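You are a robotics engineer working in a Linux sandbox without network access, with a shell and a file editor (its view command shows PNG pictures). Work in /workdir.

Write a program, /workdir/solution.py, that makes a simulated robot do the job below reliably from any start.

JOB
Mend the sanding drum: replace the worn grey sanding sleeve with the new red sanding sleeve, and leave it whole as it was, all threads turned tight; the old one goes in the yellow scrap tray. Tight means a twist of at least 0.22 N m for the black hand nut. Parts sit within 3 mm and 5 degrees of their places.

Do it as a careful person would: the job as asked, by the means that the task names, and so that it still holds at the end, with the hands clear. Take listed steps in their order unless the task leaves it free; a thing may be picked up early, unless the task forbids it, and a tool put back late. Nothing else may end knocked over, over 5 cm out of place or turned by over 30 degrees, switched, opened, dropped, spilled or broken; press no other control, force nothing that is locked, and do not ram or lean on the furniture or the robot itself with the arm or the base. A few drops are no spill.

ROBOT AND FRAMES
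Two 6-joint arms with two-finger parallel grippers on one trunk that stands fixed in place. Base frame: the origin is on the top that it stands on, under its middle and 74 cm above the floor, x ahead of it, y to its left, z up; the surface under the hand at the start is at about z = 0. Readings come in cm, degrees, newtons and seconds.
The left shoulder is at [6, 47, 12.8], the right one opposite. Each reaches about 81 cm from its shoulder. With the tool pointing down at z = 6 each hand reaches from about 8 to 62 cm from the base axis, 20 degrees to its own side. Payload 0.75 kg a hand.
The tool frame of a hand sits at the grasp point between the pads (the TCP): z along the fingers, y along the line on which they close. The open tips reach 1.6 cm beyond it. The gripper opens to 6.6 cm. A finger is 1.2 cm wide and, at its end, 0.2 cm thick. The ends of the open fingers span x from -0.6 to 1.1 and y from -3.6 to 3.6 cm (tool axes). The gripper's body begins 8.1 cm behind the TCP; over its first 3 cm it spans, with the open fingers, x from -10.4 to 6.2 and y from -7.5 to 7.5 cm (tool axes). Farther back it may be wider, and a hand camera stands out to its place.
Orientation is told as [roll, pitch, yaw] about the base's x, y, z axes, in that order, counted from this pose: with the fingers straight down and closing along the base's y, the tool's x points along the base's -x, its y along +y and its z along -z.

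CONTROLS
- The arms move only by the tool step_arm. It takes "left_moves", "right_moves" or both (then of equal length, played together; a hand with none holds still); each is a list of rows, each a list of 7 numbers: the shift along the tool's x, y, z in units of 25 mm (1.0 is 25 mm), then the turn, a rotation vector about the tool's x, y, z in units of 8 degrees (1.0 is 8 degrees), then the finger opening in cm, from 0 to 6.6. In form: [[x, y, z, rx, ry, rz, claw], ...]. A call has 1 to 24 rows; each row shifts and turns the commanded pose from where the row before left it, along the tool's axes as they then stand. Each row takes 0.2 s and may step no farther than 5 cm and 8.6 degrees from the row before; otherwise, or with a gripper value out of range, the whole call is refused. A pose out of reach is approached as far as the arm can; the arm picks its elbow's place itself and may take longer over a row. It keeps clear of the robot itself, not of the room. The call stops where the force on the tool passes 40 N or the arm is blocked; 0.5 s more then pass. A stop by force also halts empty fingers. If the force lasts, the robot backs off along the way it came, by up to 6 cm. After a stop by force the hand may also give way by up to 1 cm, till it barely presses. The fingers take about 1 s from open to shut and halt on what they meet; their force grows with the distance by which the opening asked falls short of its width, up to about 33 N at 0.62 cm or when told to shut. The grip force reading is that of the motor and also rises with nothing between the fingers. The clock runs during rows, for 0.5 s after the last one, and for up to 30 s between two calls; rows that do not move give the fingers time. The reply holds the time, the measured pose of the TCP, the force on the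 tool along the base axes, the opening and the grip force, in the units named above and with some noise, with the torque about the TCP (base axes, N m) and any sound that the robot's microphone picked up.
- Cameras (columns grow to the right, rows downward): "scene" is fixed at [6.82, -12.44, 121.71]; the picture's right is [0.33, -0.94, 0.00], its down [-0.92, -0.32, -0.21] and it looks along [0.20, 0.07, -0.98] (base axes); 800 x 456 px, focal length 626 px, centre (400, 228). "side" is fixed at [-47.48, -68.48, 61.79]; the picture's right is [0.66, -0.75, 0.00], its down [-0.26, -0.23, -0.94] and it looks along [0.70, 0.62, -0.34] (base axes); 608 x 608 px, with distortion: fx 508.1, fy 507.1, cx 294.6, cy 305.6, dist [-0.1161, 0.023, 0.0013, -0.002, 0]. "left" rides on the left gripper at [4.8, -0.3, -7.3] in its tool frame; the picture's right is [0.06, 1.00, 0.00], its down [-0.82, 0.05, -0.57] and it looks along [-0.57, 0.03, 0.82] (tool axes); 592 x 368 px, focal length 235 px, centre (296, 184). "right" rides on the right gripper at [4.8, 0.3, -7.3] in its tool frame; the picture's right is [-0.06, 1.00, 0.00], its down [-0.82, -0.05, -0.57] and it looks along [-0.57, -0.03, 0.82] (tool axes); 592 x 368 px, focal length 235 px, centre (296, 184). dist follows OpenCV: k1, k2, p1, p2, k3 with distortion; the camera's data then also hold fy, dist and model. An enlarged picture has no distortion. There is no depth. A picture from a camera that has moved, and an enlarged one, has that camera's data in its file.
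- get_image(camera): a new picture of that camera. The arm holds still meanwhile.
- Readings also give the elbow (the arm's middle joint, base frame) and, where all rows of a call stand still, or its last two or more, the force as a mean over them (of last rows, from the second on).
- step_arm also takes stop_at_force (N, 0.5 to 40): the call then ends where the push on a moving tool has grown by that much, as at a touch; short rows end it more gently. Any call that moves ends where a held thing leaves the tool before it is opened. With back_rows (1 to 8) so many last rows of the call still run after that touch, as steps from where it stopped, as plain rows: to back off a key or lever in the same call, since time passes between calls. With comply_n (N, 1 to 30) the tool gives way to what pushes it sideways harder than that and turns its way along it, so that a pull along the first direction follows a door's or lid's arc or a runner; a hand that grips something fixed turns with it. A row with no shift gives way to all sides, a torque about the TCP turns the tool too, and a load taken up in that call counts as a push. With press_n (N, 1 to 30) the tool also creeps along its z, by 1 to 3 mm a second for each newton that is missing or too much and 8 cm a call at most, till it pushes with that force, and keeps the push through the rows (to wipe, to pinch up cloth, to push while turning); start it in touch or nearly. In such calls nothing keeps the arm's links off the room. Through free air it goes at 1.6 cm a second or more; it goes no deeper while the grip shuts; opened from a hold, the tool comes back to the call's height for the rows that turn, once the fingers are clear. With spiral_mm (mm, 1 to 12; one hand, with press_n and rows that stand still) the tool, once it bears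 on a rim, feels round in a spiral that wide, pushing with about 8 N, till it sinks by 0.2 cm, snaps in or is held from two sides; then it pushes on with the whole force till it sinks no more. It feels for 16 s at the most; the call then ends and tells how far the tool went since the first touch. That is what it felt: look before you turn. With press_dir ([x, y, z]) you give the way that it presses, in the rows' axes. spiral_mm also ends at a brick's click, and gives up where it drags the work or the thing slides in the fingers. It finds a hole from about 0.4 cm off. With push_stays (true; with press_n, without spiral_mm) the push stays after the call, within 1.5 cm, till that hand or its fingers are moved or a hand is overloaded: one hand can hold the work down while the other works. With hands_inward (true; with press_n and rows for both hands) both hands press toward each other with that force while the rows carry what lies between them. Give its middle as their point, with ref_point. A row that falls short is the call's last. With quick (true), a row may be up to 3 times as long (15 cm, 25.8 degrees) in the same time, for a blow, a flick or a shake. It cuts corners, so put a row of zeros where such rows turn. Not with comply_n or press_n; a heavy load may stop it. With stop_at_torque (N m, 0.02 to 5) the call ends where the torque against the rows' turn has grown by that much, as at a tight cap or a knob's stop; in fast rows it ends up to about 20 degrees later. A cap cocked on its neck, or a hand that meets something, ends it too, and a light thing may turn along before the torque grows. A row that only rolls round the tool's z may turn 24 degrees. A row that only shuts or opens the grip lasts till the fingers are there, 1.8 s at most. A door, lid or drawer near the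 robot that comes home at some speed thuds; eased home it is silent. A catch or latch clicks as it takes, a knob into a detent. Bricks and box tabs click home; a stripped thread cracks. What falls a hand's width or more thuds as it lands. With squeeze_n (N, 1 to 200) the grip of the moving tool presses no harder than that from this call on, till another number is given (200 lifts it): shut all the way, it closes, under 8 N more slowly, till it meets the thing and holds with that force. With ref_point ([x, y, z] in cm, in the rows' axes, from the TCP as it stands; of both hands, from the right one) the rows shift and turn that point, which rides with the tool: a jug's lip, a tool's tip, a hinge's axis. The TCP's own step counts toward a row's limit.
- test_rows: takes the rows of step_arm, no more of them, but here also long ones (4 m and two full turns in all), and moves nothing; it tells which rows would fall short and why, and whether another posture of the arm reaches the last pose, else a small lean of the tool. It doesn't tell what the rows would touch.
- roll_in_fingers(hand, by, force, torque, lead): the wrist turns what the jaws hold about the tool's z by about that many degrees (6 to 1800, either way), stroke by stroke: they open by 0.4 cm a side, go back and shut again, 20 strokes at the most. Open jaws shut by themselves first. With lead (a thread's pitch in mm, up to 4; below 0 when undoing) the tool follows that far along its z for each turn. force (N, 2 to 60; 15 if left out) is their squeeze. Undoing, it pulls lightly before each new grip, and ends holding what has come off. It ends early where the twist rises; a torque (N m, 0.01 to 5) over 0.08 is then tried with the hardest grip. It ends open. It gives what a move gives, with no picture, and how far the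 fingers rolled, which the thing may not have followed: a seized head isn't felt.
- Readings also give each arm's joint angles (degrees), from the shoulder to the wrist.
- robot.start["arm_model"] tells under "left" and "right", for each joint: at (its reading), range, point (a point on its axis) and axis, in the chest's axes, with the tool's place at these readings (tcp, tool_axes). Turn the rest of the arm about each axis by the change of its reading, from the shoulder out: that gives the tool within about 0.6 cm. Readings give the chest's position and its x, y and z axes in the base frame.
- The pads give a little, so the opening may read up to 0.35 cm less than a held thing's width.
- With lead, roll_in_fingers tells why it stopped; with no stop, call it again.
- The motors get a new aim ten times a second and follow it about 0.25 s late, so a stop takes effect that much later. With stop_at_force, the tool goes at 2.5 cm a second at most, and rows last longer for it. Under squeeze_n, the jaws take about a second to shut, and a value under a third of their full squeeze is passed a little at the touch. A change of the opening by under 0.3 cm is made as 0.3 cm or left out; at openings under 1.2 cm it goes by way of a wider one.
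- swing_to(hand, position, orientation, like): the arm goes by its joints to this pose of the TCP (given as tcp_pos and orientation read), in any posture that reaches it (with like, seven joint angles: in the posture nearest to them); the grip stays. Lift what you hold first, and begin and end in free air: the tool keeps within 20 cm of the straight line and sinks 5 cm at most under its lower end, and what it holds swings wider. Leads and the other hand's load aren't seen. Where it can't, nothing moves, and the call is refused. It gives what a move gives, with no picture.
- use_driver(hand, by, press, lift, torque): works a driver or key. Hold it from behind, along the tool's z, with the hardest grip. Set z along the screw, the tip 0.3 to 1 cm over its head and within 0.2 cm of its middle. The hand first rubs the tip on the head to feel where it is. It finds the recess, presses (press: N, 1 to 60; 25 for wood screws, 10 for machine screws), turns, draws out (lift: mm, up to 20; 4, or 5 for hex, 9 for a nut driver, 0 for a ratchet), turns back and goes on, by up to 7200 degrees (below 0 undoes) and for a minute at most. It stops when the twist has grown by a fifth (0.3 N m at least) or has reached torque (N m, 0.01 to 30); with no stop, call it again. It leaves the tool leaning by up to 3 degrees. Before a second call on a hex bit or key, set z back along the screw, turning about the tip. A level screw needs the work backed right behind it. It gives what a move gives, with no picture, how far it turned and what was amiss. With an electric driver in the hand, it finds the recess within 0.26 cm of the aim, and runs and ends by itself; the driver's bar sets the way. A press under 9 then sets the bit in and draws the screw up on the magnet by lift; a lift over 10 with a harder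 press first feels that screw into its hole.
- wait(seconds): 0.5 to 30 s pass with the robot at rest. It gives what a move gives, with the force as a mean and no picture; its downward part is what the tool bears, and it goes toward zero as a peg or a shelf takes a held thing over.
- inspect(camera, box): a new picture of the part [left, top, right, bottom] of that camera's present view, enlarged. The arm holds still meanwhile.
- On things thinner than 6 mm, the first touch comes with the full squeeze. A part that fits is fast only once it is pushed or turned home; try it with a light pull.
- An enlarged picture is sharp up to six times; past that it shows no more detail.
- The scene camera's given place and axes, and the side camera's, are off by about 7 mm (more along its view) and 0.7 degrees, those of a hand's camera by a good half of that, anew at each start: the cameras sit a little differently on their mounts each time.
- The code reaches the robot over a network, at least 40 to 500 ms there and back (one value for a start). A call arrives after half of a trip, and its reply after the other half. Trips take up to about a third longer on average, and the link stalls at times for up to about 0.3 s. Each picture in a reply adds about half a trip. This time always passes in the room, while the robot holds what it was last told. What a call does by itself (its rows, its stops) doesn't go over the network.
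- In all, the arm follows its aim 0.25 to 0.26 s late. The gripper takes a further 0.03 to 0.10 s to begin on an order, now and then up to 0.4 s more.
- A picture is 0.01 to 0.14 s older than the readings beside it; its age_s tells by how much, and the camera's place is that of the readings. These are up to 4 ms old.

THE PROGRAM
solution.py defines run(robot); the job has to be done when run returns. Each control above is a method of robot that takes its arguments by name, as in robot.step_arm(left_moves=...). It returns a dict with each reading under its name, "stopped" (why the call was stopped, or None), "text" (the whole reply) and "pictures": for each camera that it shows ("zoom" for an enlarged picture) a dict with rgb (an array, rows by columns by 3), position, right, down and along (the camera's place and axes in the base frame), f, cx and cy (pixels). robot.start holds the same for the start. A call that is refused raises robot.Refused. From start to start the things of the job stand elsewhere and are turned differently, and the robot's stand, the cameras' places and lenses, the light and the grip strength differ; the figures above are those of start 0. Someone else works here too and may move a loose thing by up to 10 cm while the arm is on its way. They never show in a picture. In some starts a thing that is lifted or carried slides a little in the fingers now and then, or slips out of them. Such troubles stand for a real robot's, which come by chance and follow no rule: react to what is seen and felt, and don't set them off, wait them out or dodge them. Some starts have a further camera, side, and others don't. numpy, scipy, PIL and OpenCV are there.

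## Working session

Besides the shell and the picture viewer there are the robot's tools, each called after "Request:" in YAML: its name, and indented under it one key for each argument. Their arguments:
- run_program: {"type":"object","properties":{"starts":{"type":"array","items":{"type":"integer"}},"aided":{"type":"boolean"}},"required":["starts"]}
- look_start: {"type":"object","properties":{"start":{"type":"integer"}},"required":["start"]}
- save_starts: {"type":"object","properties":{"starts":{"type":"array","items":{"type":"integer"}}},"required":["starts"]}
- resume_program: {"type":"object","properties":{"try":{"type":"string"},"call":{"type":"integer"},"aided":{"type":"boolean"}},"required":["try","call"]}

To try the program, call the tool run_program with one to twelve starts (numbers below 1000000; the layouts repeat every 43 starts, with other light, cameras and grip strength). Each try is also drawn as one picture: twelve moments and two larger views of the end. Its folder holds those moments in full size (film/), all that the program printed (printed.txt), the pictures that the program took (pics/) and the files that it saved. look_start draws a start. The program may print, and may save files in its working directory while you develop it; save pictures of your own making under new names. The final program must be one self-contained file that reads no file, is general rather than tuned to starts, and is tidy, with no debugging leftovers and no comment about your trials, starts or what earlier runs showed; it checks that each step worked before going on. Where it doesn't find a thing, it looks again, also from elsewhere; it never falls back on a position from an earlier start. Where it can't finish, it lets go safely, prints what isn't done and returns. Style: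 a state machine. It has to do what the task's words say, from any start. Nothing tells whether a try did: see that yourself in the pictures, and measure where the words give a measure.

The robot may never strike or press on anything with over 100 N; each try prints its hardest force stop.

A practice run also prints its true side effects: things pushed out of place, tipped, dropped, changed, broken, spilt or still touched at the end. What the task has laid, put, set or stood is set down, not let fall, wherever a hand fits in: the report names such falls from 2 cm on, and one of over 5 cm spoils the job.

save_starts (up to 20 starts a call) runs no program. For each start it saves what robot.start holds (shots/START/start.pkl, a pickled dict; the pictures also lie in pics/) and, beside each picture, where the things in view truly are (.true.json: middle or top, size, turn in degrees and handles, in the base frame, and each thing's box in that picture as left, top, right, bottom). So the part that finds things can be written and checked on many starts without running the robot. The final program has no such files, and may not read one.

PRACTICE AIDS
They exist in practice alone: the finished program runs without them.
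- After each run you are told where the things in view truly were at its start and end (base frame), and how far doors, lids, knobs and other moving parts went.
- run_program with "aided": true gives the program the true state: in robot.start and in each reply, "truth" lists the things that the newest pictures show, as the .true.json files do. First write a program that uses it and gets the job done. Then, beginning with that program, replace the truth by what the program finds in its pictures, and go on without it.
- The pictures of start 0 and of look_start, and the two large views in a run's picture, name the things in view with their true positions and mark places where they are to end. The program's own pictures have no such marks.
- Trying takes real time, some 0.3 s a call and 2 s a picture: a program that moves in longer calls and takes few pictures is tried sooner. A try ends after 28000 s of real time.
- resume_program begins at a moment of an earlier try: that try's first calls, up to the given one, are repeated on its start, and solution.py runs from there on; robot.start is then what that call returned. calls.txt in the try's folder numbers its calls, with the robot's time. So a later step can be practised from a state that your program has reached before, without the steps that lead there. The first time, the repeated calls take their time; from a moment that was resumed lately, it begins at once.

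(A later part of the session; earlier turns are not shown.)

```bash
cd /workdir && cat build.sh && wc -l src/*.py && cat src/p10_base.py src/p20_vision.py
```

```text
#!/bin/sh
# build.sh dev | final
cd /workdir
if [ "$1" = final ]; then cat src/p[0-9]*.py | grep -v '# DEV$' > solution.py; else cat src/p[0-9]*.py src/dev.py $2 > solution.py; fi
python3 -m py_compile solution.py && wc -l solution.py
   50 src/dev.py
   85 src/p10_base.py
  260 src/p20_vision.py
  117 src/p25_search.py
   64 src/p28_parts.py
  274 src/p30_arm.py
  441 src/p40_job.py
 1291 total
"""Replace the worn sleeve of the sanding drum with the new one.

The left arm does the work. Lengths are in cm, poses are 4 x 4 matrices in the base frame, and
a part's own frame has its origin in the middle of its underside, with z along its axis.
"""
import cv2
import numpy as np
from scipy.ndimage import gaussian_filter1d
from scipy.optimize import least_squares
from scipy.spatial.transform import Rotation

# Sizes of the parts, and their heights on the drum.
BASE_HALF, BASE_TOP = (4.48, 4.98), 3.0
SCREW_AT, SCREW_R = (3.31, 3.81), 0.375
SLEEVE_R, SLEEVE_BORE, SLEEVE_H, SLEEVE_SEAT = 2.3, 2.05, 7.5, 4.6
FLANGE_R, FLANGE_BORE, FLANGE_H, FLANGE_SEAT = 2.5, 0.52, 1.2, 12.1
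NUT_R, NUT_LOBE, HUB_R, NUT_H, NUT_SEAT = 1.85, 0.081, 1.1, 3.3, 13.3
NUT_PHASES = np.radians([0, 12, 24, 36, 48, 60])
SPINDLE_TOP, PITCH = 14.9, 0.125
TRAY_HALF, TRAY_RIM, TRAY_FLOOR = 6.5, 3.5, 0.4
TIP = 1.6  # how far the finger tips reach beyond the TCP
PINCH = np.array([0.35, 0.0, TIP])  # the middle between the finger tips, in the tool's frame
OPEN = 6.6
DOWN = np.diag([-1.0, 1.0, -1.0])
UP = np.array([0.0, 0.0, 1.0])


class Trouble(Exception):
    """A step cannot be finished."""


# ---------------------------------------------------------------- geometry

def pose(position=(0, 0, 0), rotation=np.eye(3)):
    T = np.eye(4)
    T[:3, :3], T[:3, 3] = rotation, position
    return T


def inverse(T):
    return pose(-T[:3, :3].T @ T[:3, 3], T[:3, :3].T)


def turn(rotvec):
    return Rotation.from_rotvec(rotvec).as_matrix()


def rotvec_of(R):
    return Rotation.from_matrix(R).as_rotvec()


def twist(v):
    """The pose made of the shift v[:3] and the rotation vector v[3:]."""
    return pose(v[:3], turn(v[3:6]))


def twist_of(T):
    return np.r_[T[:3, 3], rotvec_of(T[:3, :3])]


def carry(T, points):
    return np.asarray(points) @ T[:3, :3].T + T[:3, 3]


def shifted(T, by):
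    return pose(T[:3, 3] + by, T[:3, :3])


def at_height(T, z):
    return pose([T[0, 3], T[1, 3], z], T[:3, :3])


def unit(v):
    return v / np.linalg.norm(v, axis=-1, keepdims=True)


def angle_between(a, b):
    return np.degrees(np.arccos(np.clip(unit(a) @ unit(b), -1, 1)))


def hand_down(yaw, lean=0.0):
    """Fingers down, the camera behind them as seen along yaw, tips leaning out that way (deg)."""
    return turn(UP * np.radians(yaw)) @ turn([0, -np.radians(lean), 0]) @ DOWN


# ---------------------------------------------------------------- pictures

class View:
    """A picture, with its colours scaled so that the bench top is (1, 1, 1)."""

    def __init__(self, picture):
        self.rgb = np.ascontiguousarray(picture["rgb"])
        self.f = picture["f"]
        self.centre = np.array([picture["cx"], picture["cy"]]) - 0.5
        axes = np.c_[picture["right"], picture["down"], picture["along"]]
        self.camera = pose(picture["position"], Rotation.from_matrix(axes).as_matrix())
        image = self.rgb.astype(np.float32)
        some = cv2.blur(image, (5, 5))[::4, ::4].reshape(-1, 3) + 1
        light = some.mean(1)
        spread = some.max(1) / some.min(1)
        plain = (spread < max(1.4, np.percentile(spread, 20))) & (light >= np.percentile(light, 40))
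        self.image = image / np.median(some[plain] if plain.any() else some, 0).astype(np.float32)
        self.hidden = np.zeros(image.shape[:2], np.uint8)

    def pixels(self, points):
        """Where points given in the camera's frame show."""
        return points[..., :2] / np.maximum(points[..., 2:], 0.5) * self.f + self.centre

    def project(self, points):
        return self.pixels(carry(inverse(self.camera), points))

    def on_level(self, pixels, z):
        """Where the rays through these pixels meet the height z."""
        flat = (np.atleast_2d(pixels) - self.centre) / self.f
        rays = np.c_[flat, np.ones(len(flat))] @ self.camera[:3, :3].T
        eye = self.camera[:3, 3]
        return eye + rays * ((z - eye[2]) / np.minimum(rays[:, 2:], -0.05))

    def hide(self, points, margin=0.0):
        """Mark what lies behind a convex thing as not to be used."""
        hull = cv2.convexHull(np.round(self.project(points)).astype(np.int32))
        cv2.fillConvexPoly(self.hidden, hull, 1)
        if margin:
            cv2.polylines(self.hidden, [hull], True, 1, max(1, int(2 * margin * self.f)))

    def usable(self, pixels):
        height, width = self.hidden.shape
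        x, y = np.round(pixels[..., 0]).astype(int), np.round(pixels[..., 1]).astype(int)
        inside = (x > 2) & (y > 2) & (x < width - 3) & (y < height - 3)
        return inside & (self.hidden[np.clip(y, 0, height - 1), np.clip(x, 0, width - 1)] == 0)

    def sample(self, pixels, blur=0.0):
        p = np.asarray(pixels, np.float32)
        image = cv2.GaussianBlur(self.image, (0, 0), blur) if blur else self.image
        return cv2.remap(image, p[..., 0], p[..., 1], cv2.INTER_LINEAR, borderMode=cv2.BORDER_REPLICATE)


# An outline is an array of rows [point, next point, contrast]. Its edges run anticlockwise round
# what they enclose, and the contrast is the colour inside less that outside (zero: any).
ANY, DARK, LIGHT = (0, 0, 0), (-0.5, -0.5, -0.5), (0.5, 0.5, 0.5)
WARM, COOL, RED = (1, 0, -1), (-1, 0, 1), (0.7, -1.1, 0)


def edge_rows(points, following, contrast):
    return np.stack([points, following, np.broadcast_to(contrast, points.shape)], 1).astype(float)


def rim(radius, z, contrast, count=48, middle=(0, 0), lobe=0.0, phase=0.0):
    def at(t):
        r = radius * (1 + lobe * np.cos(5 * (t - phase)))
        return np.c_[middle[0] + r * np.cos(t), middle[1] + r * np.sin(t), np.full(count, z)]
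    angles = np.arange(count) * 2 * np.pi / count
    return edge_rows(at(angles), at(angles + 0.01), contrast)


def segment(a, b, contrast, count=10):
    a, b = np.array(a, float), np.array(b, float)
    points = a + (b - a) * np.linspace(0.1, 0.9, count)[:, None]
    return edge_rows(points, points + (b - a) * 0.01, contrast)


def flanks(eye, radius, low, high, contrast, count=12):
    """The two straight sides of an upright cylinder as seen from eye."""
    bearing = np.arctan2(eye[1], eye[0])
    half = np.arccos(min(1.0, radius / max(np.hypot(eye[0], eye[1]), 1e-6)))
    if half < 0.4:
        return np.zeros((0, 3, 3))
    a, b = [radius * np.array([np.cos(t), np.sin(t)]) for t in (bearing + half, bearing - half)]
    return np.r_[segment([*a, low], [*a, high], contrast, count),
                 segment([*b, high], [*b, low], contrast, count)]


def discs(radius, low, high, lobe=0.0, phase=0.0):
    """A solid on the z axis as rows of [z, radius, lobe, phase]."""
    levels = np.linspace(low, high, int((high - low) / 0.3) + 2)
    return np.array([[z, radius, lobe, phase] for z in levels])


def in_sight(eye, rows, solid, grow=0.1, skyline=False):
    """The rows that the solid does not hide; with skyline, nor stands behind."""
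    z, radius, lobe, phase = solid.T
    points = rows[:, 0]
    drop = points[:, 2:] - eye[2]
    along = (z - eye[2]) / np.where(np.abs(drop) < 1e-6, 1e-6, drop)
    x, y = [eye[i] + along * (points[:, i:i + 1] - eye[i]) for i in (0, 1)]
    hit = np.hypot(x, y) < (radius + grow) * (1 + lobe * np.cos(5 * (np.arctan2(y, x) - phase)))
    hit &= (along > 0) & ((along < 0.9999) | (skyline & (along > 1.0001)))
    return rows[~hit.any(1)]


def nut_solid(z=0.0, phase=0.0):
    return np.r_[discs(HUB_R, z, z + 1.7), discs(NUT_R, z + 1.91, z + 2.91, NUT_LOBE, phase),
                 [[z + NUT_H, 0.815 * NUT_R, NUT_LOBE, phase]]]


def nut_outline(eye, z=0.0, phase=0.0):
    rows = np.concatenate([rim(k * NUT_R, z + h, DARK, 60, lobe=NUT_LOBE, phase=phase)
                           for h, k in ((1.91, 1), (2.91, 1), (NUT_H, 0.815))])
    return in_sight(eye, rows, nut_solid(z, phase), -0.005, True)


def flange_solid(z=0.0):
    return discs(FLANGE_R, z + 0.05, z + FLANGE_H - 0.05)


def flange_outline(eye, z=0.0):
    rows = np.r_[rim(FLANGE_R, z + 0.05, ANY), rim(FLANGE_R, z + FLANGE_H - 0.05, ANY)]
    return in_sight(eye, rows, flange_solid(z), -0.005, True)


def can_outline(eye, radius, low, high, bore):
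    """The flanks and rims of a bored cylinder that are seen from eye."""
    rows = [flanks(eye, radius, low, high, ANY)]
    for z, end_seen in ((low, eye[2] < low), (high, eye[2] > high)):
        ring = rim(radius, z, ANY)
        facing = np.sum(ring[:, 0, :2] * (eye[:2] - ring[:, 0, :2]), 1) > 0
        rows.append(ring[facing | end_seen])
    if eye[2] > high:
        rows.append(rim(bore, high, DARK if bore > 1 else ANY, 36 if bore > 1 else 12))
    return np.concatenate(rows)


def sleeve_outline(eye):
    return can_outline(eye, SLEEVE_R, 0.0, SLEEVE_H, SLEEVE_BORE)


def loose_flange_outline(eye):
    return can_outline(eye, FLANGE_R, 0.05, FLANGE_H - 0.03, FLANGE_BORE)


def base_outline(eye):
    """The screws and the far edges of the wooden base, and the rim of the drum's lower plate."""
    signs = [(1, -1), (1, 1), (-1, 1), (-1, -1)]
    rows = [rim(SCREW_R, BASE_TOP, COOL, 12, np.multiply(s, SCREW_AT)) for s in signs]
    corners = [np.r_[np.multiply(s, BASE_HALF), BASE_TOP - 0.1] for s in signs]
    for a, b in zip(corners, corners[1:] + corners[:1]):
        if np.cross(b - a, eye - a)[2] > 0:
            rows.append(segment(a, b, WARM, 12))
    rows = in_sight(eye, np.concatenate(rows), discs(FLANGE_R, 4.0, SLEEVE_SEAT), 0.15)
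    return np.r_[rows, rim(FLANGE_R + 0.01, SLEEVE_SEAT, ANY)]


def drum_outline(eye, phase=0.0):
    """The whole drum, with its nut turned to this phase."""
    rows = in_sight(eye, base_outline(eye), discs(SLEEVE_R, SLEEVE_SEAT, FLANGE_SEAT), 0.05)
    rows = np.r_[in_sight(eye, rows, flange_solid(FLANGE_SEAT)), flange_outline(eye, FLANGE_SEAT)]
    return np.r_[in_sight(eye, rows, nut_solid(NUT_SEAT, phase)), nut_outline(eye, NUT_SEAT, phase)]


def finger_outline(width):
    """The edges of the finger tips that the hand's camera sees, in the tool's frame."""
    rows = []
    for side in (-1, 1):
        for ends in ([(1.33, 1.15, -0.6), (0.89, 0.17, TIP)], [(0.89, -0.01, TIP), (-0.1, -0.01, TIP)],
                     [(-0.1, -0.01, TIP), (-1.19, 0.29, -1.4)]):
            a, b = (np.add(ends, [0, width / 2, 0]) * [1, side, 1])[::side]
            rows.append(segment(a, b, DARK))
    return np.concatenate(rows)


def finger_corners(width, side):
    corners = np.array([(0.9, 0, TIP), (-0.1, 0, TIP), (0.9, 0.2, TIP), (2.2, 3.2, -5.0),
                        (2.2, 0.6, -5.0), (-2.7, 0.7, -5.5), (-2.7, 3.5, -5.5)])
    return (corners + [0, width / 2, 0]) * [1, side, 1]


def lay_over(view, seen, outline):
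    """The outline's usable rows, with pixels and outward normals; seen is its pose in the camera."""
    rows = outline(inverse(seen)[:3, 3])
    ends = view.pixels(carry(seen, rows[:, :2]))
    along = unit(ends[:, 1] - ends[:, 0] + 1e-12)
    return rows, ends[:, 0], np.c_[-along[:, 1], along[:, 0]]


def edge_strength(change, contrast):
    """How well colour changes (rows, places, 3) agree with each row's contrast."""
    return np.where(contrast.any(1)[:, None], np.einsum("nsk,nk->ns", change, contrast),
                    0.6 * np.linalg.norm(change, axis=2))


def find_edges(view, pixels, normals, contrast, reach):
    """For each pixel the best edge within reach along its normal, and whether there is one."""
    steps = np.arange(-reach - 3, reach + 4.0)
    lines = pixels[:, None] + steps[:, None] * normals[:, None]
    across = np.c_[-normals[:, 1], normals[:, 0]][:, None]
    colours = sum(view.sample(lines + k * across) for k in (-1.5, 0, 1.5)) / 3
    strength = edge_strength(-gaussian_filter1d(colours, 1.0, axis=1, order=1), contrast)
    best = np.argmax((strength * np.exp(-0.6 * (steps / reach) ** 2))[:, 3:-3], 1) + 3
    a, b, c = [strength[np.arange(len(pixels)), best + k] for k in (-1, 0, 1)]
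    offset = steps[best] + np.clip(0.5 * (a - c) / np.minimum(a - 2 * b + c, -1e-6), -1, 1)
    edges = pixels + offset[:, None] * normals
    return edges, (b > 0.012) & (b >= a) & (b >= c) & view.usable(edges)


def slide_to_match(view, T, outline, reach):
    """Move a pose across the picture, by up to reach pixels, to where its outline fits best."""
    seen = inverse(view.camera) @ T
    rows, pixels, normals = lay_over(view, seen, outline)
    scale = 0.25 if reach > 40 else 0.5
    small = cv2.resize(view.image, None, fx=scale, fy=scale, interpolation=cv2.INTER_AREA)
    small = cv2.GaussianBlur(small, (0, 0), 1.0)
    shown = 1 - cv2.resize(view.hidden, small.shape[1::-1], interpolation=cv2.INTER_NEAREST)
    n = int(reach * scale)
    slopes = [np.pad(cv2.Sobel(small, -1, *d) / 8 * shown[..., None], ((2 * n,) * 2,) * 2 + ((0, 0),))
              for d in ((1, 0), (0, 1))]
    score = np.zeros((2 * n + 1) ** 2)
    for (x, y), normal, row in zip(np.round(pixels * scale).astype(int) + n, normals, rows):
        patches = [s[y:y + 2 * n + 1, x:x + 2 * n + 1] for s in slopes]
        if min(x, y) >= 0 and patches[0].size == 3 * score.size:
            change = -(patches[0] * normal[0] + patches[1] * normal[1]).reshape(1, -1, 3)
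            score += np.clip(edge_strength(change, row[2:])[0], -0.05, 0.05)
    move = (np.array(np.unravel_index(np.argmax(score), (2 * n + 1,) * 2))[::-1] - n) / scale
    a, b = [unit(np.r_[(pixels.mean(0) + d - view.centre) / view.f, 1]) for d in (0, move)]
    return view.camera @ pose(rotation=turn(np.cross(a, b))) @ seen


def fit_outline(view, T, outline, slack, reaches=(12, 9, 6, 4, 3, 3)):
    """Refine a pose on the picture's edges; slack is how far it may be off (cm, cm, cm, deg, ...).

    Returns the pose and the share of the outline that lies on edges.
    """
    stiffness = np.diag((np.asarray(slack, float) * np.r_[1, 1, 1, [np.pi / 180] * 3]) ** -2)
    first = seen = inverse(view.camera) @ T
    share = 0.0
    for reach in reaches:
        rows, pixels, normals = lay_over(view, seen, outline)
        usable = view.usable(pixels)
        if usable.sum() < 12:
            return T, 0.0
        rows, pixels, normals = rows[usable], pixels[usable], normals[usable]
        edges, found = find_edges(view, pixels, normals, rows[:, 2], reach)
        points, edges, normals = rows[found, 0], edges[found], normals[found]
        for _ in range(3):
            inside = carry(seen, points)
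            miss = np.sum((view.pixels(inside) - edges) * normals, 1)
            slope = np.c_[normals, -np.sum(normals * inside[:, :2], 1) / inside[:, 2]]
            slope = (slope * view.f / inside[:, 2:]) @ seen[:3, :3]
            J = np.c_[slope, np.cross(points, slope)]
            weight = 1 / (1 + (5 * miss / reach) ** 2) / (0.7 * reach) ** 2
            pull = J.T @ (weight * miss) + stiffness @ twist_of(inverse(first) @ seen)
            seen = seen @ twist(-np.linalg.solve(J.T @ (J * weight[:, None]) + stiffness, pull))
        share = np.sum(np.abs(miss) < 1.3) / len(rows)
    return view.camera @ seen, share
```

```bash
cd /workdir && cat src/p25_search.py src/p28_parts.py
```

```text
# ---------------------------------------------------------------- finding things on the bench

CELL = 0.2
GRID = np.stack(np.meshgrid(np.arange(0, 62, CELL), np.arange(-22, 56, CELL), indexing="ij"), -1)

# Colours as log(red / green), log(green / blue) and log(brightness), with their spreads.
COLOURS = {"wood": ((0.30, 0.33, -0.5), (0.11, 0.15, 0.5)),
           "yellow": ((0.27, 1.20, -0.5), (0.20, 0.65, 1.0)),
           "red": ((1.00, 0.30, -1.2), (0.45, 0.45, 1.0)),
           "card": ((0.40, 0.45, -1.1), (0.30, 0.35, 0.9)),
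           "grey": ((0.08, 0.08, -0.7), (0.12, 0.14, 0.45)),
           "black": ((0.00, -0.03, -1.9), (0.30, 0.35, 1.05)),
           "bench": ((0.00, 0.00, -0.1), (0.10, 0.12, 0.45))}


def likeness(colours, name):
    """From 0 to 1, how much scaled colours look like the named one."""
    logs = np.log(np.maximum(colours, 0) + 0.02)
    traits = np.stack([logs[..., 0] - logs[..., 1], logs[..., 1] - logs[..., 2],
                       np.log(np.maximum(colours.mean(-1), 0) + 0.02)], -1)
    middle, spread = COLOURS[name]
    return (1 / (1 + np.sum(((traits - middle) / spread) ** 2, -1) ** 3)).astype(np.float32)


def from_above(view, z):
    """The picture's colours on the grid laid at the height z, and which cells it shows."""
    inside = carry(inverse(view.camera), np.dstack([GRID, np.full(GRID.shape[:2], z)]))
    pixels = np.clip(view.pixels(inside), -10, 5000)
    blur = 0.35 * CELL * view.f / max(view.camera[2, 3] - z, 5)
    return view.sample(pixels, blur), (view.usable(pixels) & (inside[..., 2] > 1)).astype(np.float32)


def ring_mean(layer, shown, inner, outer, corners=None):
    """Round every cell, the layer's mean in a ring; a square one if its yaw is given as corners.
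    What is not shown counts for little, as zero."""
    n = int(1.5 * outer / CELL)
    x, y = np.mgrid[-n:n + 1, -n:n + 1] * CELL
    if corners is None:
        size = np.hypot(x, y)
    else:
        c, s = np.cos(corners), np.sin(corners)
        size = np.maximum(np.abs(c * x + s * y), np.abs(c * y - s * x))
    kernel = ((size >= inner) & (size < outer)).astype(np.float32)
    total, weight = [cv2.filter2D(a, -1, kernel / kernel.sum(), borderType=cv2.BORDER_CONSTANT)
                     for a in (layer * shown, shown)]
    return total / (0.25 + 0.75 * weight)


def blob_score(view, z, names, radius, clear):
    """High where a patch of these colours ends within the radius clear."""
    colours, shown = from_above(view, z)
    layer = np.max([likeness(colours, name) for name in names], 0)
    return ring_mean(layer, shown, 0, radius) - ring_mean(layer, shown, clear, clear + 1.2)


def drum_score(view):
    colours, shown = from_above(view, BASE_TOP)
    wood = likeness(colours, "wood")
    base = ring_mean(wood, shown, 3.0, 4.4, 0) - ring_mean(wood, shown, 5.4, 6.6, 0)
    return np.sqrt(np.maximum(base, 0) * np.maximum(blob_score(view, 16, ["black"], 1.5, 3), 0))


def tray_score(view):
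    colours, shown = from_above(view, 2.5)
    yellow = likeness(colours, "yellow")
    return np.max([ring_mean(2 * yellow - 1, shown, 0, TRAY_HALF, yaw)
                   - ring_mean(yellow, shown, TRAY_HALF + 0.5, TRAY_HALF + 2, yaw)
                   for yaw in np.radians(np.arange(0, 90, 10))], 0)


def red_score(view):
    return (blob_score(view, 3.5, ["red", "card"], 2.3, 5) + 2 * blob_score(view, 3, ["red"], 2.8, 5)) / 2


def grey_score(view):
    return blob_score(view, 3.0, ["grey", "card"], 2.3, 5)


def nut_score(view):
    return blob_score(view, 2.2, ["black"], 1.6, 3)


def flange_score(view):
    """High where faint edges run all round a colourless disc of the flange's size."""
    colours, shown = from_above(view, FLANGE_H)
    logs = cv2.GaussianBlur(np.log(colours + 0.05), (0, 0), 0.8)
    dx, dy = cv2.Sobel(logs, -1, 0, 1) / 8, cv2.Sobel(logs, -1, 1, 0) / 8
    size = np.sum(dx * dx + dy * dy, -1) + 0.012 ** 2
    shown = cv2.erode(shown, np.ones((5, 5)))
    n = int(FLANGE_R / CELL) + 3
    x, y = np.mgrid[-n:n + 1, -n:n + 1] * CELL
    ring = np.exp(-((np.hypot(x, y) - FLANGE_R) / 0.15) ** 2)
    twice = 2 * np.arctan2(y, x)
    score = sum(cv2.filter2D(np.sum(part, -1) / size * shown, -1, ring * wave(twice) / ring.sum())
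                for part, wave in ((dx * dx - dy * dy, np.cos), (2 * dx * dy, np.sin)))
    plain = np.maximum(likeness(colours, "bench"), likeness(colours, "grey"))
    return score * ring_mean(plain, shown, 0.8, 2.0)


def room_on_bench(view):
    """For every cell, how far it is from anything that isn't bare bench."""
    colours, shown = from_above(view, 0.0)
    bare = ((likeness(colours, "bench") > 0.3) * shown).astype(np.uint8)
    bare = np.pad(cv2.medianBlur(bare, 7)[1:-1, 1:-1], 1)
    return cv2.distanceTransform(bare, cv2.DIST_L2, 5) * CELL


def peaks(score, least, count=4):
    """The places of the highest scores over least, best first, as (score, place)."""
    score, found = score.copy(), []
    while len(found) < count and score.max() > least:
        best = np.unravel_index(np.argmax(score), score.shape)
        found.append((score[best], np.r_[GRID[best], 0]))
        score[np.linalg.norm(GRID - GRID[best], axis=-1) < 4] = -np.inf
    return found


# ---------------------------------------------------------------- the loose parts

class Part:
    """A part of the drum: what it looks like, how it is gripped, and where it is known to be."""

    def __init__(self, name, radius, height, seat, pinches, squeeze, score, colours, shape):
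        self.name, self.radius, self.height, self.seat = name, radius, height, seat
        self.pinches, self.squeeze = pinches, squeeze
        self.score, self.colours, self.shape = score, colours, shape
        self.near = None   # where to look for it first
        self.place = None  # its pose, while that is known and it isn't held
        self.held = None   # its pose in the tool's frame while it is

    def middle(self, T):
        return carry(T, UP * self.height / 2)

    def outlines(self):
        return [self.shape]

    def colour_share(self, view, T):
        """How much of what should show of the part has its colour."""
        eye = carry(inverse(T), view.camera[:3, 3])
        if self.height > 2 * self.radius:
            angles = np.arctan2(eye[1], eye[0]) + np.linspace(-0.6, 0.6, 7)
            rings = [(self.radius, z) for z in np.linspace(0.2, 0.8, 5) * self.height]
        else:
            angles = np.arange(12) * np.pi / 6
            rings = [(k * self.radius, self.height) for k in (0.4, 0.6)]
        pixels = view.project(carry(T, [[r * np.cos(t), r * np.sin(t), z] for r, z in rings for t in angles]))
        colours = view.sample(pixels[None], 1.5)[0][view.usable(pixels)]
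        return np.mean(np.max([likeness(colours, name) for name in self.colours], 0)) if len(colours) else 0.0

    def fit(self, view, guesses, slack):
        """The best fit from these first guesses, as (quality, pose)."""
        fits = [fit_outline(view, T, outline, slack, (16, 12, 9, 6, 4, 3, 3))
                for T in guesses for outline in self.outlines()]
        T, share = max(fits, key=lambda fit: fit[1])
        return share * min(1.0, 2 * self.colour_share(view, T)), T

    def standing(self, view, T, reach=1.5):
        """Fit the part where it stands upright within about reach of the pose T."""
        guesses = [T]
        for outline in self.outlines()[::3]:
            pixels = reach * view.f / np.linalg.norm(self.middle(T) - view.camera[:3, 3])
            top = carry(slide_to_match(view, T, outline, min(pixels, 150)), UP * self.height)
            top = view.on_level(view.project(top), T[2, 3] + self.height)[0]
            guesses.append(pose(top - UP * self.height, T[:3, :3]))
        return self.fit(view, guesses, [0.5, 0.5, 0.2, 0.7, 0.7, 10])


class Nut(Part):
    def outlines(self):
        return [lambda eye, phase=phase: nut_outline(eye, 0.0, phase) for phase in NUT_PHASES]


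def make_parts():
    sleeve = SLEEVE_R, SLEEVE_H, SLEEVE_SEAT, (4.0, 5.0, 5.8), 16
    return (Nut("nut", 2.0, NUT_H, NUT_SEAT, (1.4,), 25, nut_score, ["black"], None),
            Part("flange", FLANGE_R, FLANGE_H, FLANGE_SEAT, (0.25,), 20, flange_score,
                 ["bench", "grey"], loose_flange_outline),
            Part("worn sleeve", *sleeve, grey_score, ["grey", "card"], sleeve_outline),
            Part("new sleeve", *sleeve, red_score, ["red"], sleeve_outline))
```

```bash
cd /workdir && cat src/p30_arm.py
```

```text
# ---------------------------------------------------------------- the arm

class Chain:
    """The left arm's kinematics, from the robot's own model."""

    def __init__(self, start):
        model = start["arm_model"]["left"]
        self.used = [i for i, axis in enumerate(model["axis"]) if np.linalg.norm(axis) > 0.5]
        chest = pose(start["chest position"], np.transpose(start["chest axes"]))
        self.home = np.radians(model["at"])[self.used]
        self.limits = np.radians(model["range"])[self.used]
        self.points = carry(chest, model["point"])[self.used]
        self.axes = unit(np.array(model["axis"])[self.used] @ chest[:3, :3].T)
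        tool_axes = Rotation.from_matrix(np.transpose(model["tool_axes"])).as_matrix()
        self.tool = chest @ pose(model["tcp"], tool_axes)
        self.shoulder = self.points[1]

    def forward(self, q):
        """The tool's pose and the Jacobian at these joint angles."""
        T, axes, points = np.eye(4), [], []
        for axis, point, R in zip(self.axes, self.points, turn(self.axes * (q - self.home)[:, None])):
            axes.append(T[:3, :3] @ axis)
            points.append(carry(T, point))
            T = T @ pose(point - R @ point, R)
        T = T @ self.tool
        return T, np.c_[np.cross(axes, T[:3, 3] - np.array(points)), axes].T

    def solve(self, T, q):
        """The joint angles near q that put the tool at T, or None."""
        for _ in range(40):
            now, J = self.forward(q)
            miss = np.r_[T[:3, 3] - now[:3, 3], rotvec_of(T[:3, :3] @ now[:3, :3].T)]
            step = np.linalg.lstsq(J, miss, rcond=None)[0]
            q = q + step / max(1, np.abs(step).max() / 0.3)
            if np.abs(miss).max() < 1e-4:
                return q
        return None


class Arm:
    """Moves the left hand to true poses, allowing for joint offsets, sag and friction.

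    goal is the pose wanted, and lead is what the joints must be told beyond it to get there.
    """

    def __init__(self, robot):
        self.robot = robot
        self.chain = Chain(robot.start)
        self.offsets, self.shift = np.zeros(6), np.zeros(3)
        self.claw = OPEN
        self.drag = {1: [], -1: []}
        self.take(robot.start)
        self.anchor()
        self.first = {name: View(robot.start["pictures"][name]) for name in ("left", "scene")}
        self.told_mount = self.mount = inverse(self.chain.forward(self.q)[0]) @ self.first["left"].camera

    def take(self, reply):
        """Note the readings of a reply."""
        self.reply = reply
        axes = Rotation.from_euler("xyz", reply["left_orientation"], degrees=True).as_matrix() @ DOWN
        rough = np.radians(reply["left_joint angles"])[self.chain.used]
        fine = self.chain.solve(pose(reply["left_tcp_pos"], axes), rough)
        self.q = rough if fine is None else fine
        self.width = reply["left_grip_width"]
        self.force = np.array(reply.get("left_mean force", reply["left_ft_force"]))

    def anchor(self):
        """Go on from where the hand is, after a call that moved the command by itself."""
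        self.command = self.q
        self.lead = np.zeros(6)
        self.goal = self.tool()

    def tool(self, q=None):
        """The tool's true pose."""
        return shifted(self.chain.forward((self.q if q is None else q) + self.offsets)[0], self.shift)

    def height(self):
        return self.tool()[2, 3]

    def bearing(self, place):
        """The direction from the shoulder to a place, in degrees."""
        return np.degrees(np.arctan2(*(np.asarray(place)[:2] - self.chain.shoulder[:2])[::-1]))

    def joints_for(self, T, near):
        q = self.chain.solve(shifted(T, -self.shift), near + self.offsets)
        if q is None:
            raise Trouble("a place is out of the arm's reach")
        return q - self.offsets

    def posture(self, T):
        """The joint angles for a pose, if they leave room at every joint."""
        waist = self.bearing(T[:3, 3])
        roll = (np.degrees(np.arctan2(-T[0, 1], T[1, 1])) - waist + 180) % 360 - 180
        q = self.chain.solve(shifted(T, -self.shift), np.radians([-waist, 15, 70, 0, 95, roll]))
        room = np.radians([5, 5, 24, 30, 5, 15])
        low, high = self.chain.limits.T
        if q is None or np.any((q - self.offsets < low + room) | (q - self.offsets > high - room)):
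            return None
        return q - self.offsets

    def overhead(self, T, z):
        """The pose T raised to the height z, leaning as far as the arm's reach needs."""
        across = turn(UP * np.radians(self.bearing(T[:3, 3])))[:, 1]
        for lean in np.radians([0, 8, -8, 16, -16, 24, 32, 40, 50]):
            raised = pose([T[0, 3], T[1, 3], z], turn(-across * lean) @ T[:3, :3])
            if self.posture(raised) is not None:
                return raised
        raise Trouble("a place is out of the arm's reach")

    def send(self, commands, **options):
        """Run the command through these joint angles. Returns why it stopped, or None."""
        for first in range(0, len(commands), 24):
            rows, before = [], self.chain.forward(self.command)[0]
            for q in commands[first:first + 24]:
                after = self.chain.forward(q)[0]
                step = twist_of(inverse(before) @ after)
                rows.append([float(v) for v in (*step[:3] / 2.5, *np.degrees(step[3:]) / 8, self.claw)])
                before, self.command = after, q
            self.take(self.robot.step_arm(left_moves=rows, **options))
            stop = self.reply["stopped"] or ("out of reach" in self.reply["text"] and "out of reach")
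            if stop:
                self.anchor()
                return stop
        return None

    def run(self, commands, **options):
        stop = self.send(commands, **options)
        if stop:
            raise Trouble(f"the arm stopped: {stop}")

    def move(self, goal, step=2.0, rest=2):
        """Go to a pose in a straight line."""
        q, start = self.command - self.lead, self.goal
        way, spin = goal[:3, 3] - start[:3, 3], rotvec_of(start[:3, :3].T @ goal[:3, :3])
        count = int(max(np.linalg.norm(way) / step, np.degrees(np.linalg.norm(spin)) / 7)) + 1
        commands = []
        for k in np.arange(1, count + 1) / count:
            q = self.joints_for(pose(start[:3, 3] + k * way, start[:3, :3] @ turn(k * spin)), q)
            commands.append(q + self.lead)
        self.goal = goal
        self.run(commands + commands[-1:] * rest)
        if abs(way[2]) > 3:
            self.drag[int(np.sign(way[2]))].append(-np.sign(way[2]) * self.force[2])

    def swing(self, goal):
        """Go to a pose by the joints."""
        start, end = self.command - self.lead, self.posture(goal)
        if end is None:
            raise Trouble("a place is out of the arm's reach")
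        count = int(np.degrees(np.abs(end - start) @ [1.6, 1.6, 1.4, 1, 1, 1]) / 7.5) + 1
        self.goal = goal
        self.run([start + (end - start) * min(1, k / count) + self.lead for k in range(1, count + 3)])

    def travel(self, goal, level):
        """Go to a pose, with the TCP no lower than level on the way across."""
        if self.height() < level - 1:
            self.move(self.overhead(self.goal, level + 1))
        self.swing(self.overhead(goal, max(level + 1, goal[2, 3])))
        if self.goal[2, 3] > goal[2, 3]:
            self.settle(0.4, 2.0)
            self.move(goal)

    def settle(self, within=0.05, height_within=0.15, tries=8):
        """Feed the error back until the hand stands at its goal."""
        aim = self.joints_for(self.goal, self.q)
        for attempt in range(tries):
            miss = self.tool()[:3, 3] - self.goal[:3, 3]
            tilt = angle_between(self.tool()[:3, 2], self.goal[:3, 2])
            ease = 1 + attempt / 6
            if np.hypot(*miss[:2]) < within * ease and abs(miss[2]) < height_within * ease \
                    and tilt < max(0.5, 4 * within) * ease:
                break
            gain = 0.9 if attempt == 0 else np.array([0.7, 0.9, 0.6, 0.7, 0.6, 0.7])
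            self.lead = np.clip(self.lead + gain * (aim - self.q), -0.07, 0.07)
            self.run([aim + self.lead] * 2)

    def creep(self, z, push=6.0, step=0.25, point=(0, 0, 0)):
        """Go up or down to the height z in small steps, keeping a point of the tool on its line.

        Returns False where the force passes the joints' own friction by push before that.
        """
        way = 1 if z > self.height() else -1
        limit = push + np.median(self.drag[way] or [6.0])
        for _ in range(int((abs(z - self.height()) + 4) / step)):
            left = way * (z - self.height())
            if left < 0.06:
                break
            miss = (carry(self.goal, point) - carry(self.tool(), point)) * [1, 1, 0]
            spin = rotvec_of(self.goal[:3, :3] @ self.tool()[:3, :3].T)
            miss -= np.cross(spin, self.goal[:3, :3] @ point) * [1, 1, 0]
            mend = np.r_[0.5 * miss + UP * way * np.clip(left, 0.12, step), 0.5 * spin]
            self.run([self.command + np.linalg.solve(self.chain.forward(self.q + self.offsets)[1], mend)] * 3)
            self.goal = at_height(self.goal, self.height())
            self.lead = self.command - self.joints_for(self.goal, self.q)
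            trace("creep", f"{self.height():.2f}/{self.force[2]:.0f}/{10 * np.linalg.norm(miss):.1f}")  # DEV
            if -way * self.force[2] > limit:
                break
        return way * (z - self.height()) < 0.06

    def roll(self, angle, rise=0.0, rate=20.0, **options):
        """Turn the last joint to this angle. Returns why it stopped, or None."""
        start = self.command - self.lead
        end = self.joints_for(shifted(self.goal, UP * rise), start)
        end[5] = np.radians(angle)
        count = int(np.degrees(abs(end[5] - start[5])) / rate) + 1
        self.goal = self.tool(end)
        return self.send([start + (end - start) * min(1, k / count) + self.lead
                          for k in range(1, count + 3)], **options)

    def grip(self, claw, squeeze=200):
        self.claw = claw
        self.run([self.command] * 3, squeeze_n=squeeze)
        return self.width

    def look(self, at=None, span=12.0, camera="left"):
        """A picture with its camera's true pose: all of it, or span cm round a point."""
        whole = self.first[camera]
        if at is None:
            picture = self.robot.get_image(camera=camera)["pictures"][camera]
        else:
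            size = np.array(whole.rgb.shape[1::-1])
            inside = carry(inverse(self.tool() @ self.mount if camera == "left" else whole.camera), at)
            box = size / np.clip(size[1] * np.linalg.norm(inside) / (whole.f * span), 1, 5)
            corner = np.clip(whole.pixels(inside) - box / 2, 0, size - box)
            picture = self.robot.inspect(
                camera=camera, box=[int(v) for v in (*corner, *(corner + box))])["pictures"]["zoom"]
        view = View(picture)
        if camera == "left":
            q = self.chain.solve(view.camera @ inverse(self.told_mount), self.q)
            view.q = self.q = self.q if q is None else q
            view.tool = self.tool()
            view.camera = view.tool @ self.mount
            for side in (-1, 1):
                view.hide(carry(view.tool, finger_corners(self.width, side)), 0.008)
        return view

    def find_fingers(self):
        """Correct the camera's mount by where the finger tips show in its picture."""
        view = self.look(carry(self.tool(), [0, 0, 0.5]), 7)
        view.hidden[:] = 0

        def outline(eye):
            return finger_outline(self.width)
        T = pose(slide_to_match(view, view.tool, outline, 70)[:3, 3], view.tool[:3, :3])
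        T, share = fit_outline(view, T, outline, [1, 1, 1, 0.3, 0.3, 0.3], (25, 20, 14, 9, 6, 4, 3, 3))
        trace("fingers", share)  # DEV
        if share < 0.5:
            raise Trouble("the hand's camera doesn't show the fingers clearly")
        self.mount = self.fingers_mount = inverse(T) @ view.camera

    def calibrate(self, sightings, near):
        """Fit the joints' offsets and the camera's mount to sightings (joints, pose in the camera)
        of the drum, which stands near this place. Returns the drum's pose."""
        def misses(x):
            self.offsets, self.shift = x[:6], UP * x[6]
            self.mount = self.fingers_mount @ twist(x[7:13])
            out = []
            for q, seen in sightings:
                miss = twist_of(inverse(drum(x) @ top) @ self.tool(q) @ self.mount @ seen @ top)
                out += [miss[:3] / 0.04, np.degrees(miss[3:]) / 0.15]
            tips = carry(self.mount @ inverse(self.fingers_mount), UP) - UP
            return np.concatenate(out + [np.degrees(x[:6]) / [1, 0.7, 1, 3, 3, 3], x[6:7] / 0.6, tips / 0.03,
                                         np.degrees(x[10:14]) / [0.4, 0.4, 0.4, 3], x[14:] / 3])

        def drum(x):
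            return pose(near + [x[14], x[15], 0], turn(UP * x[13]))

        top = pose(UP * FLANGE_SEAT)
        x = least_squares(misses, np.zeros(16), loss="soft_l1", x_scale="jac").x
        self.fit_error = np.sqrt(np.mean(misses(x)[:6 * len(sightings)] ** 2))
        self.goal = self.tool(self.command - self.lead)
        return drum(x)
```

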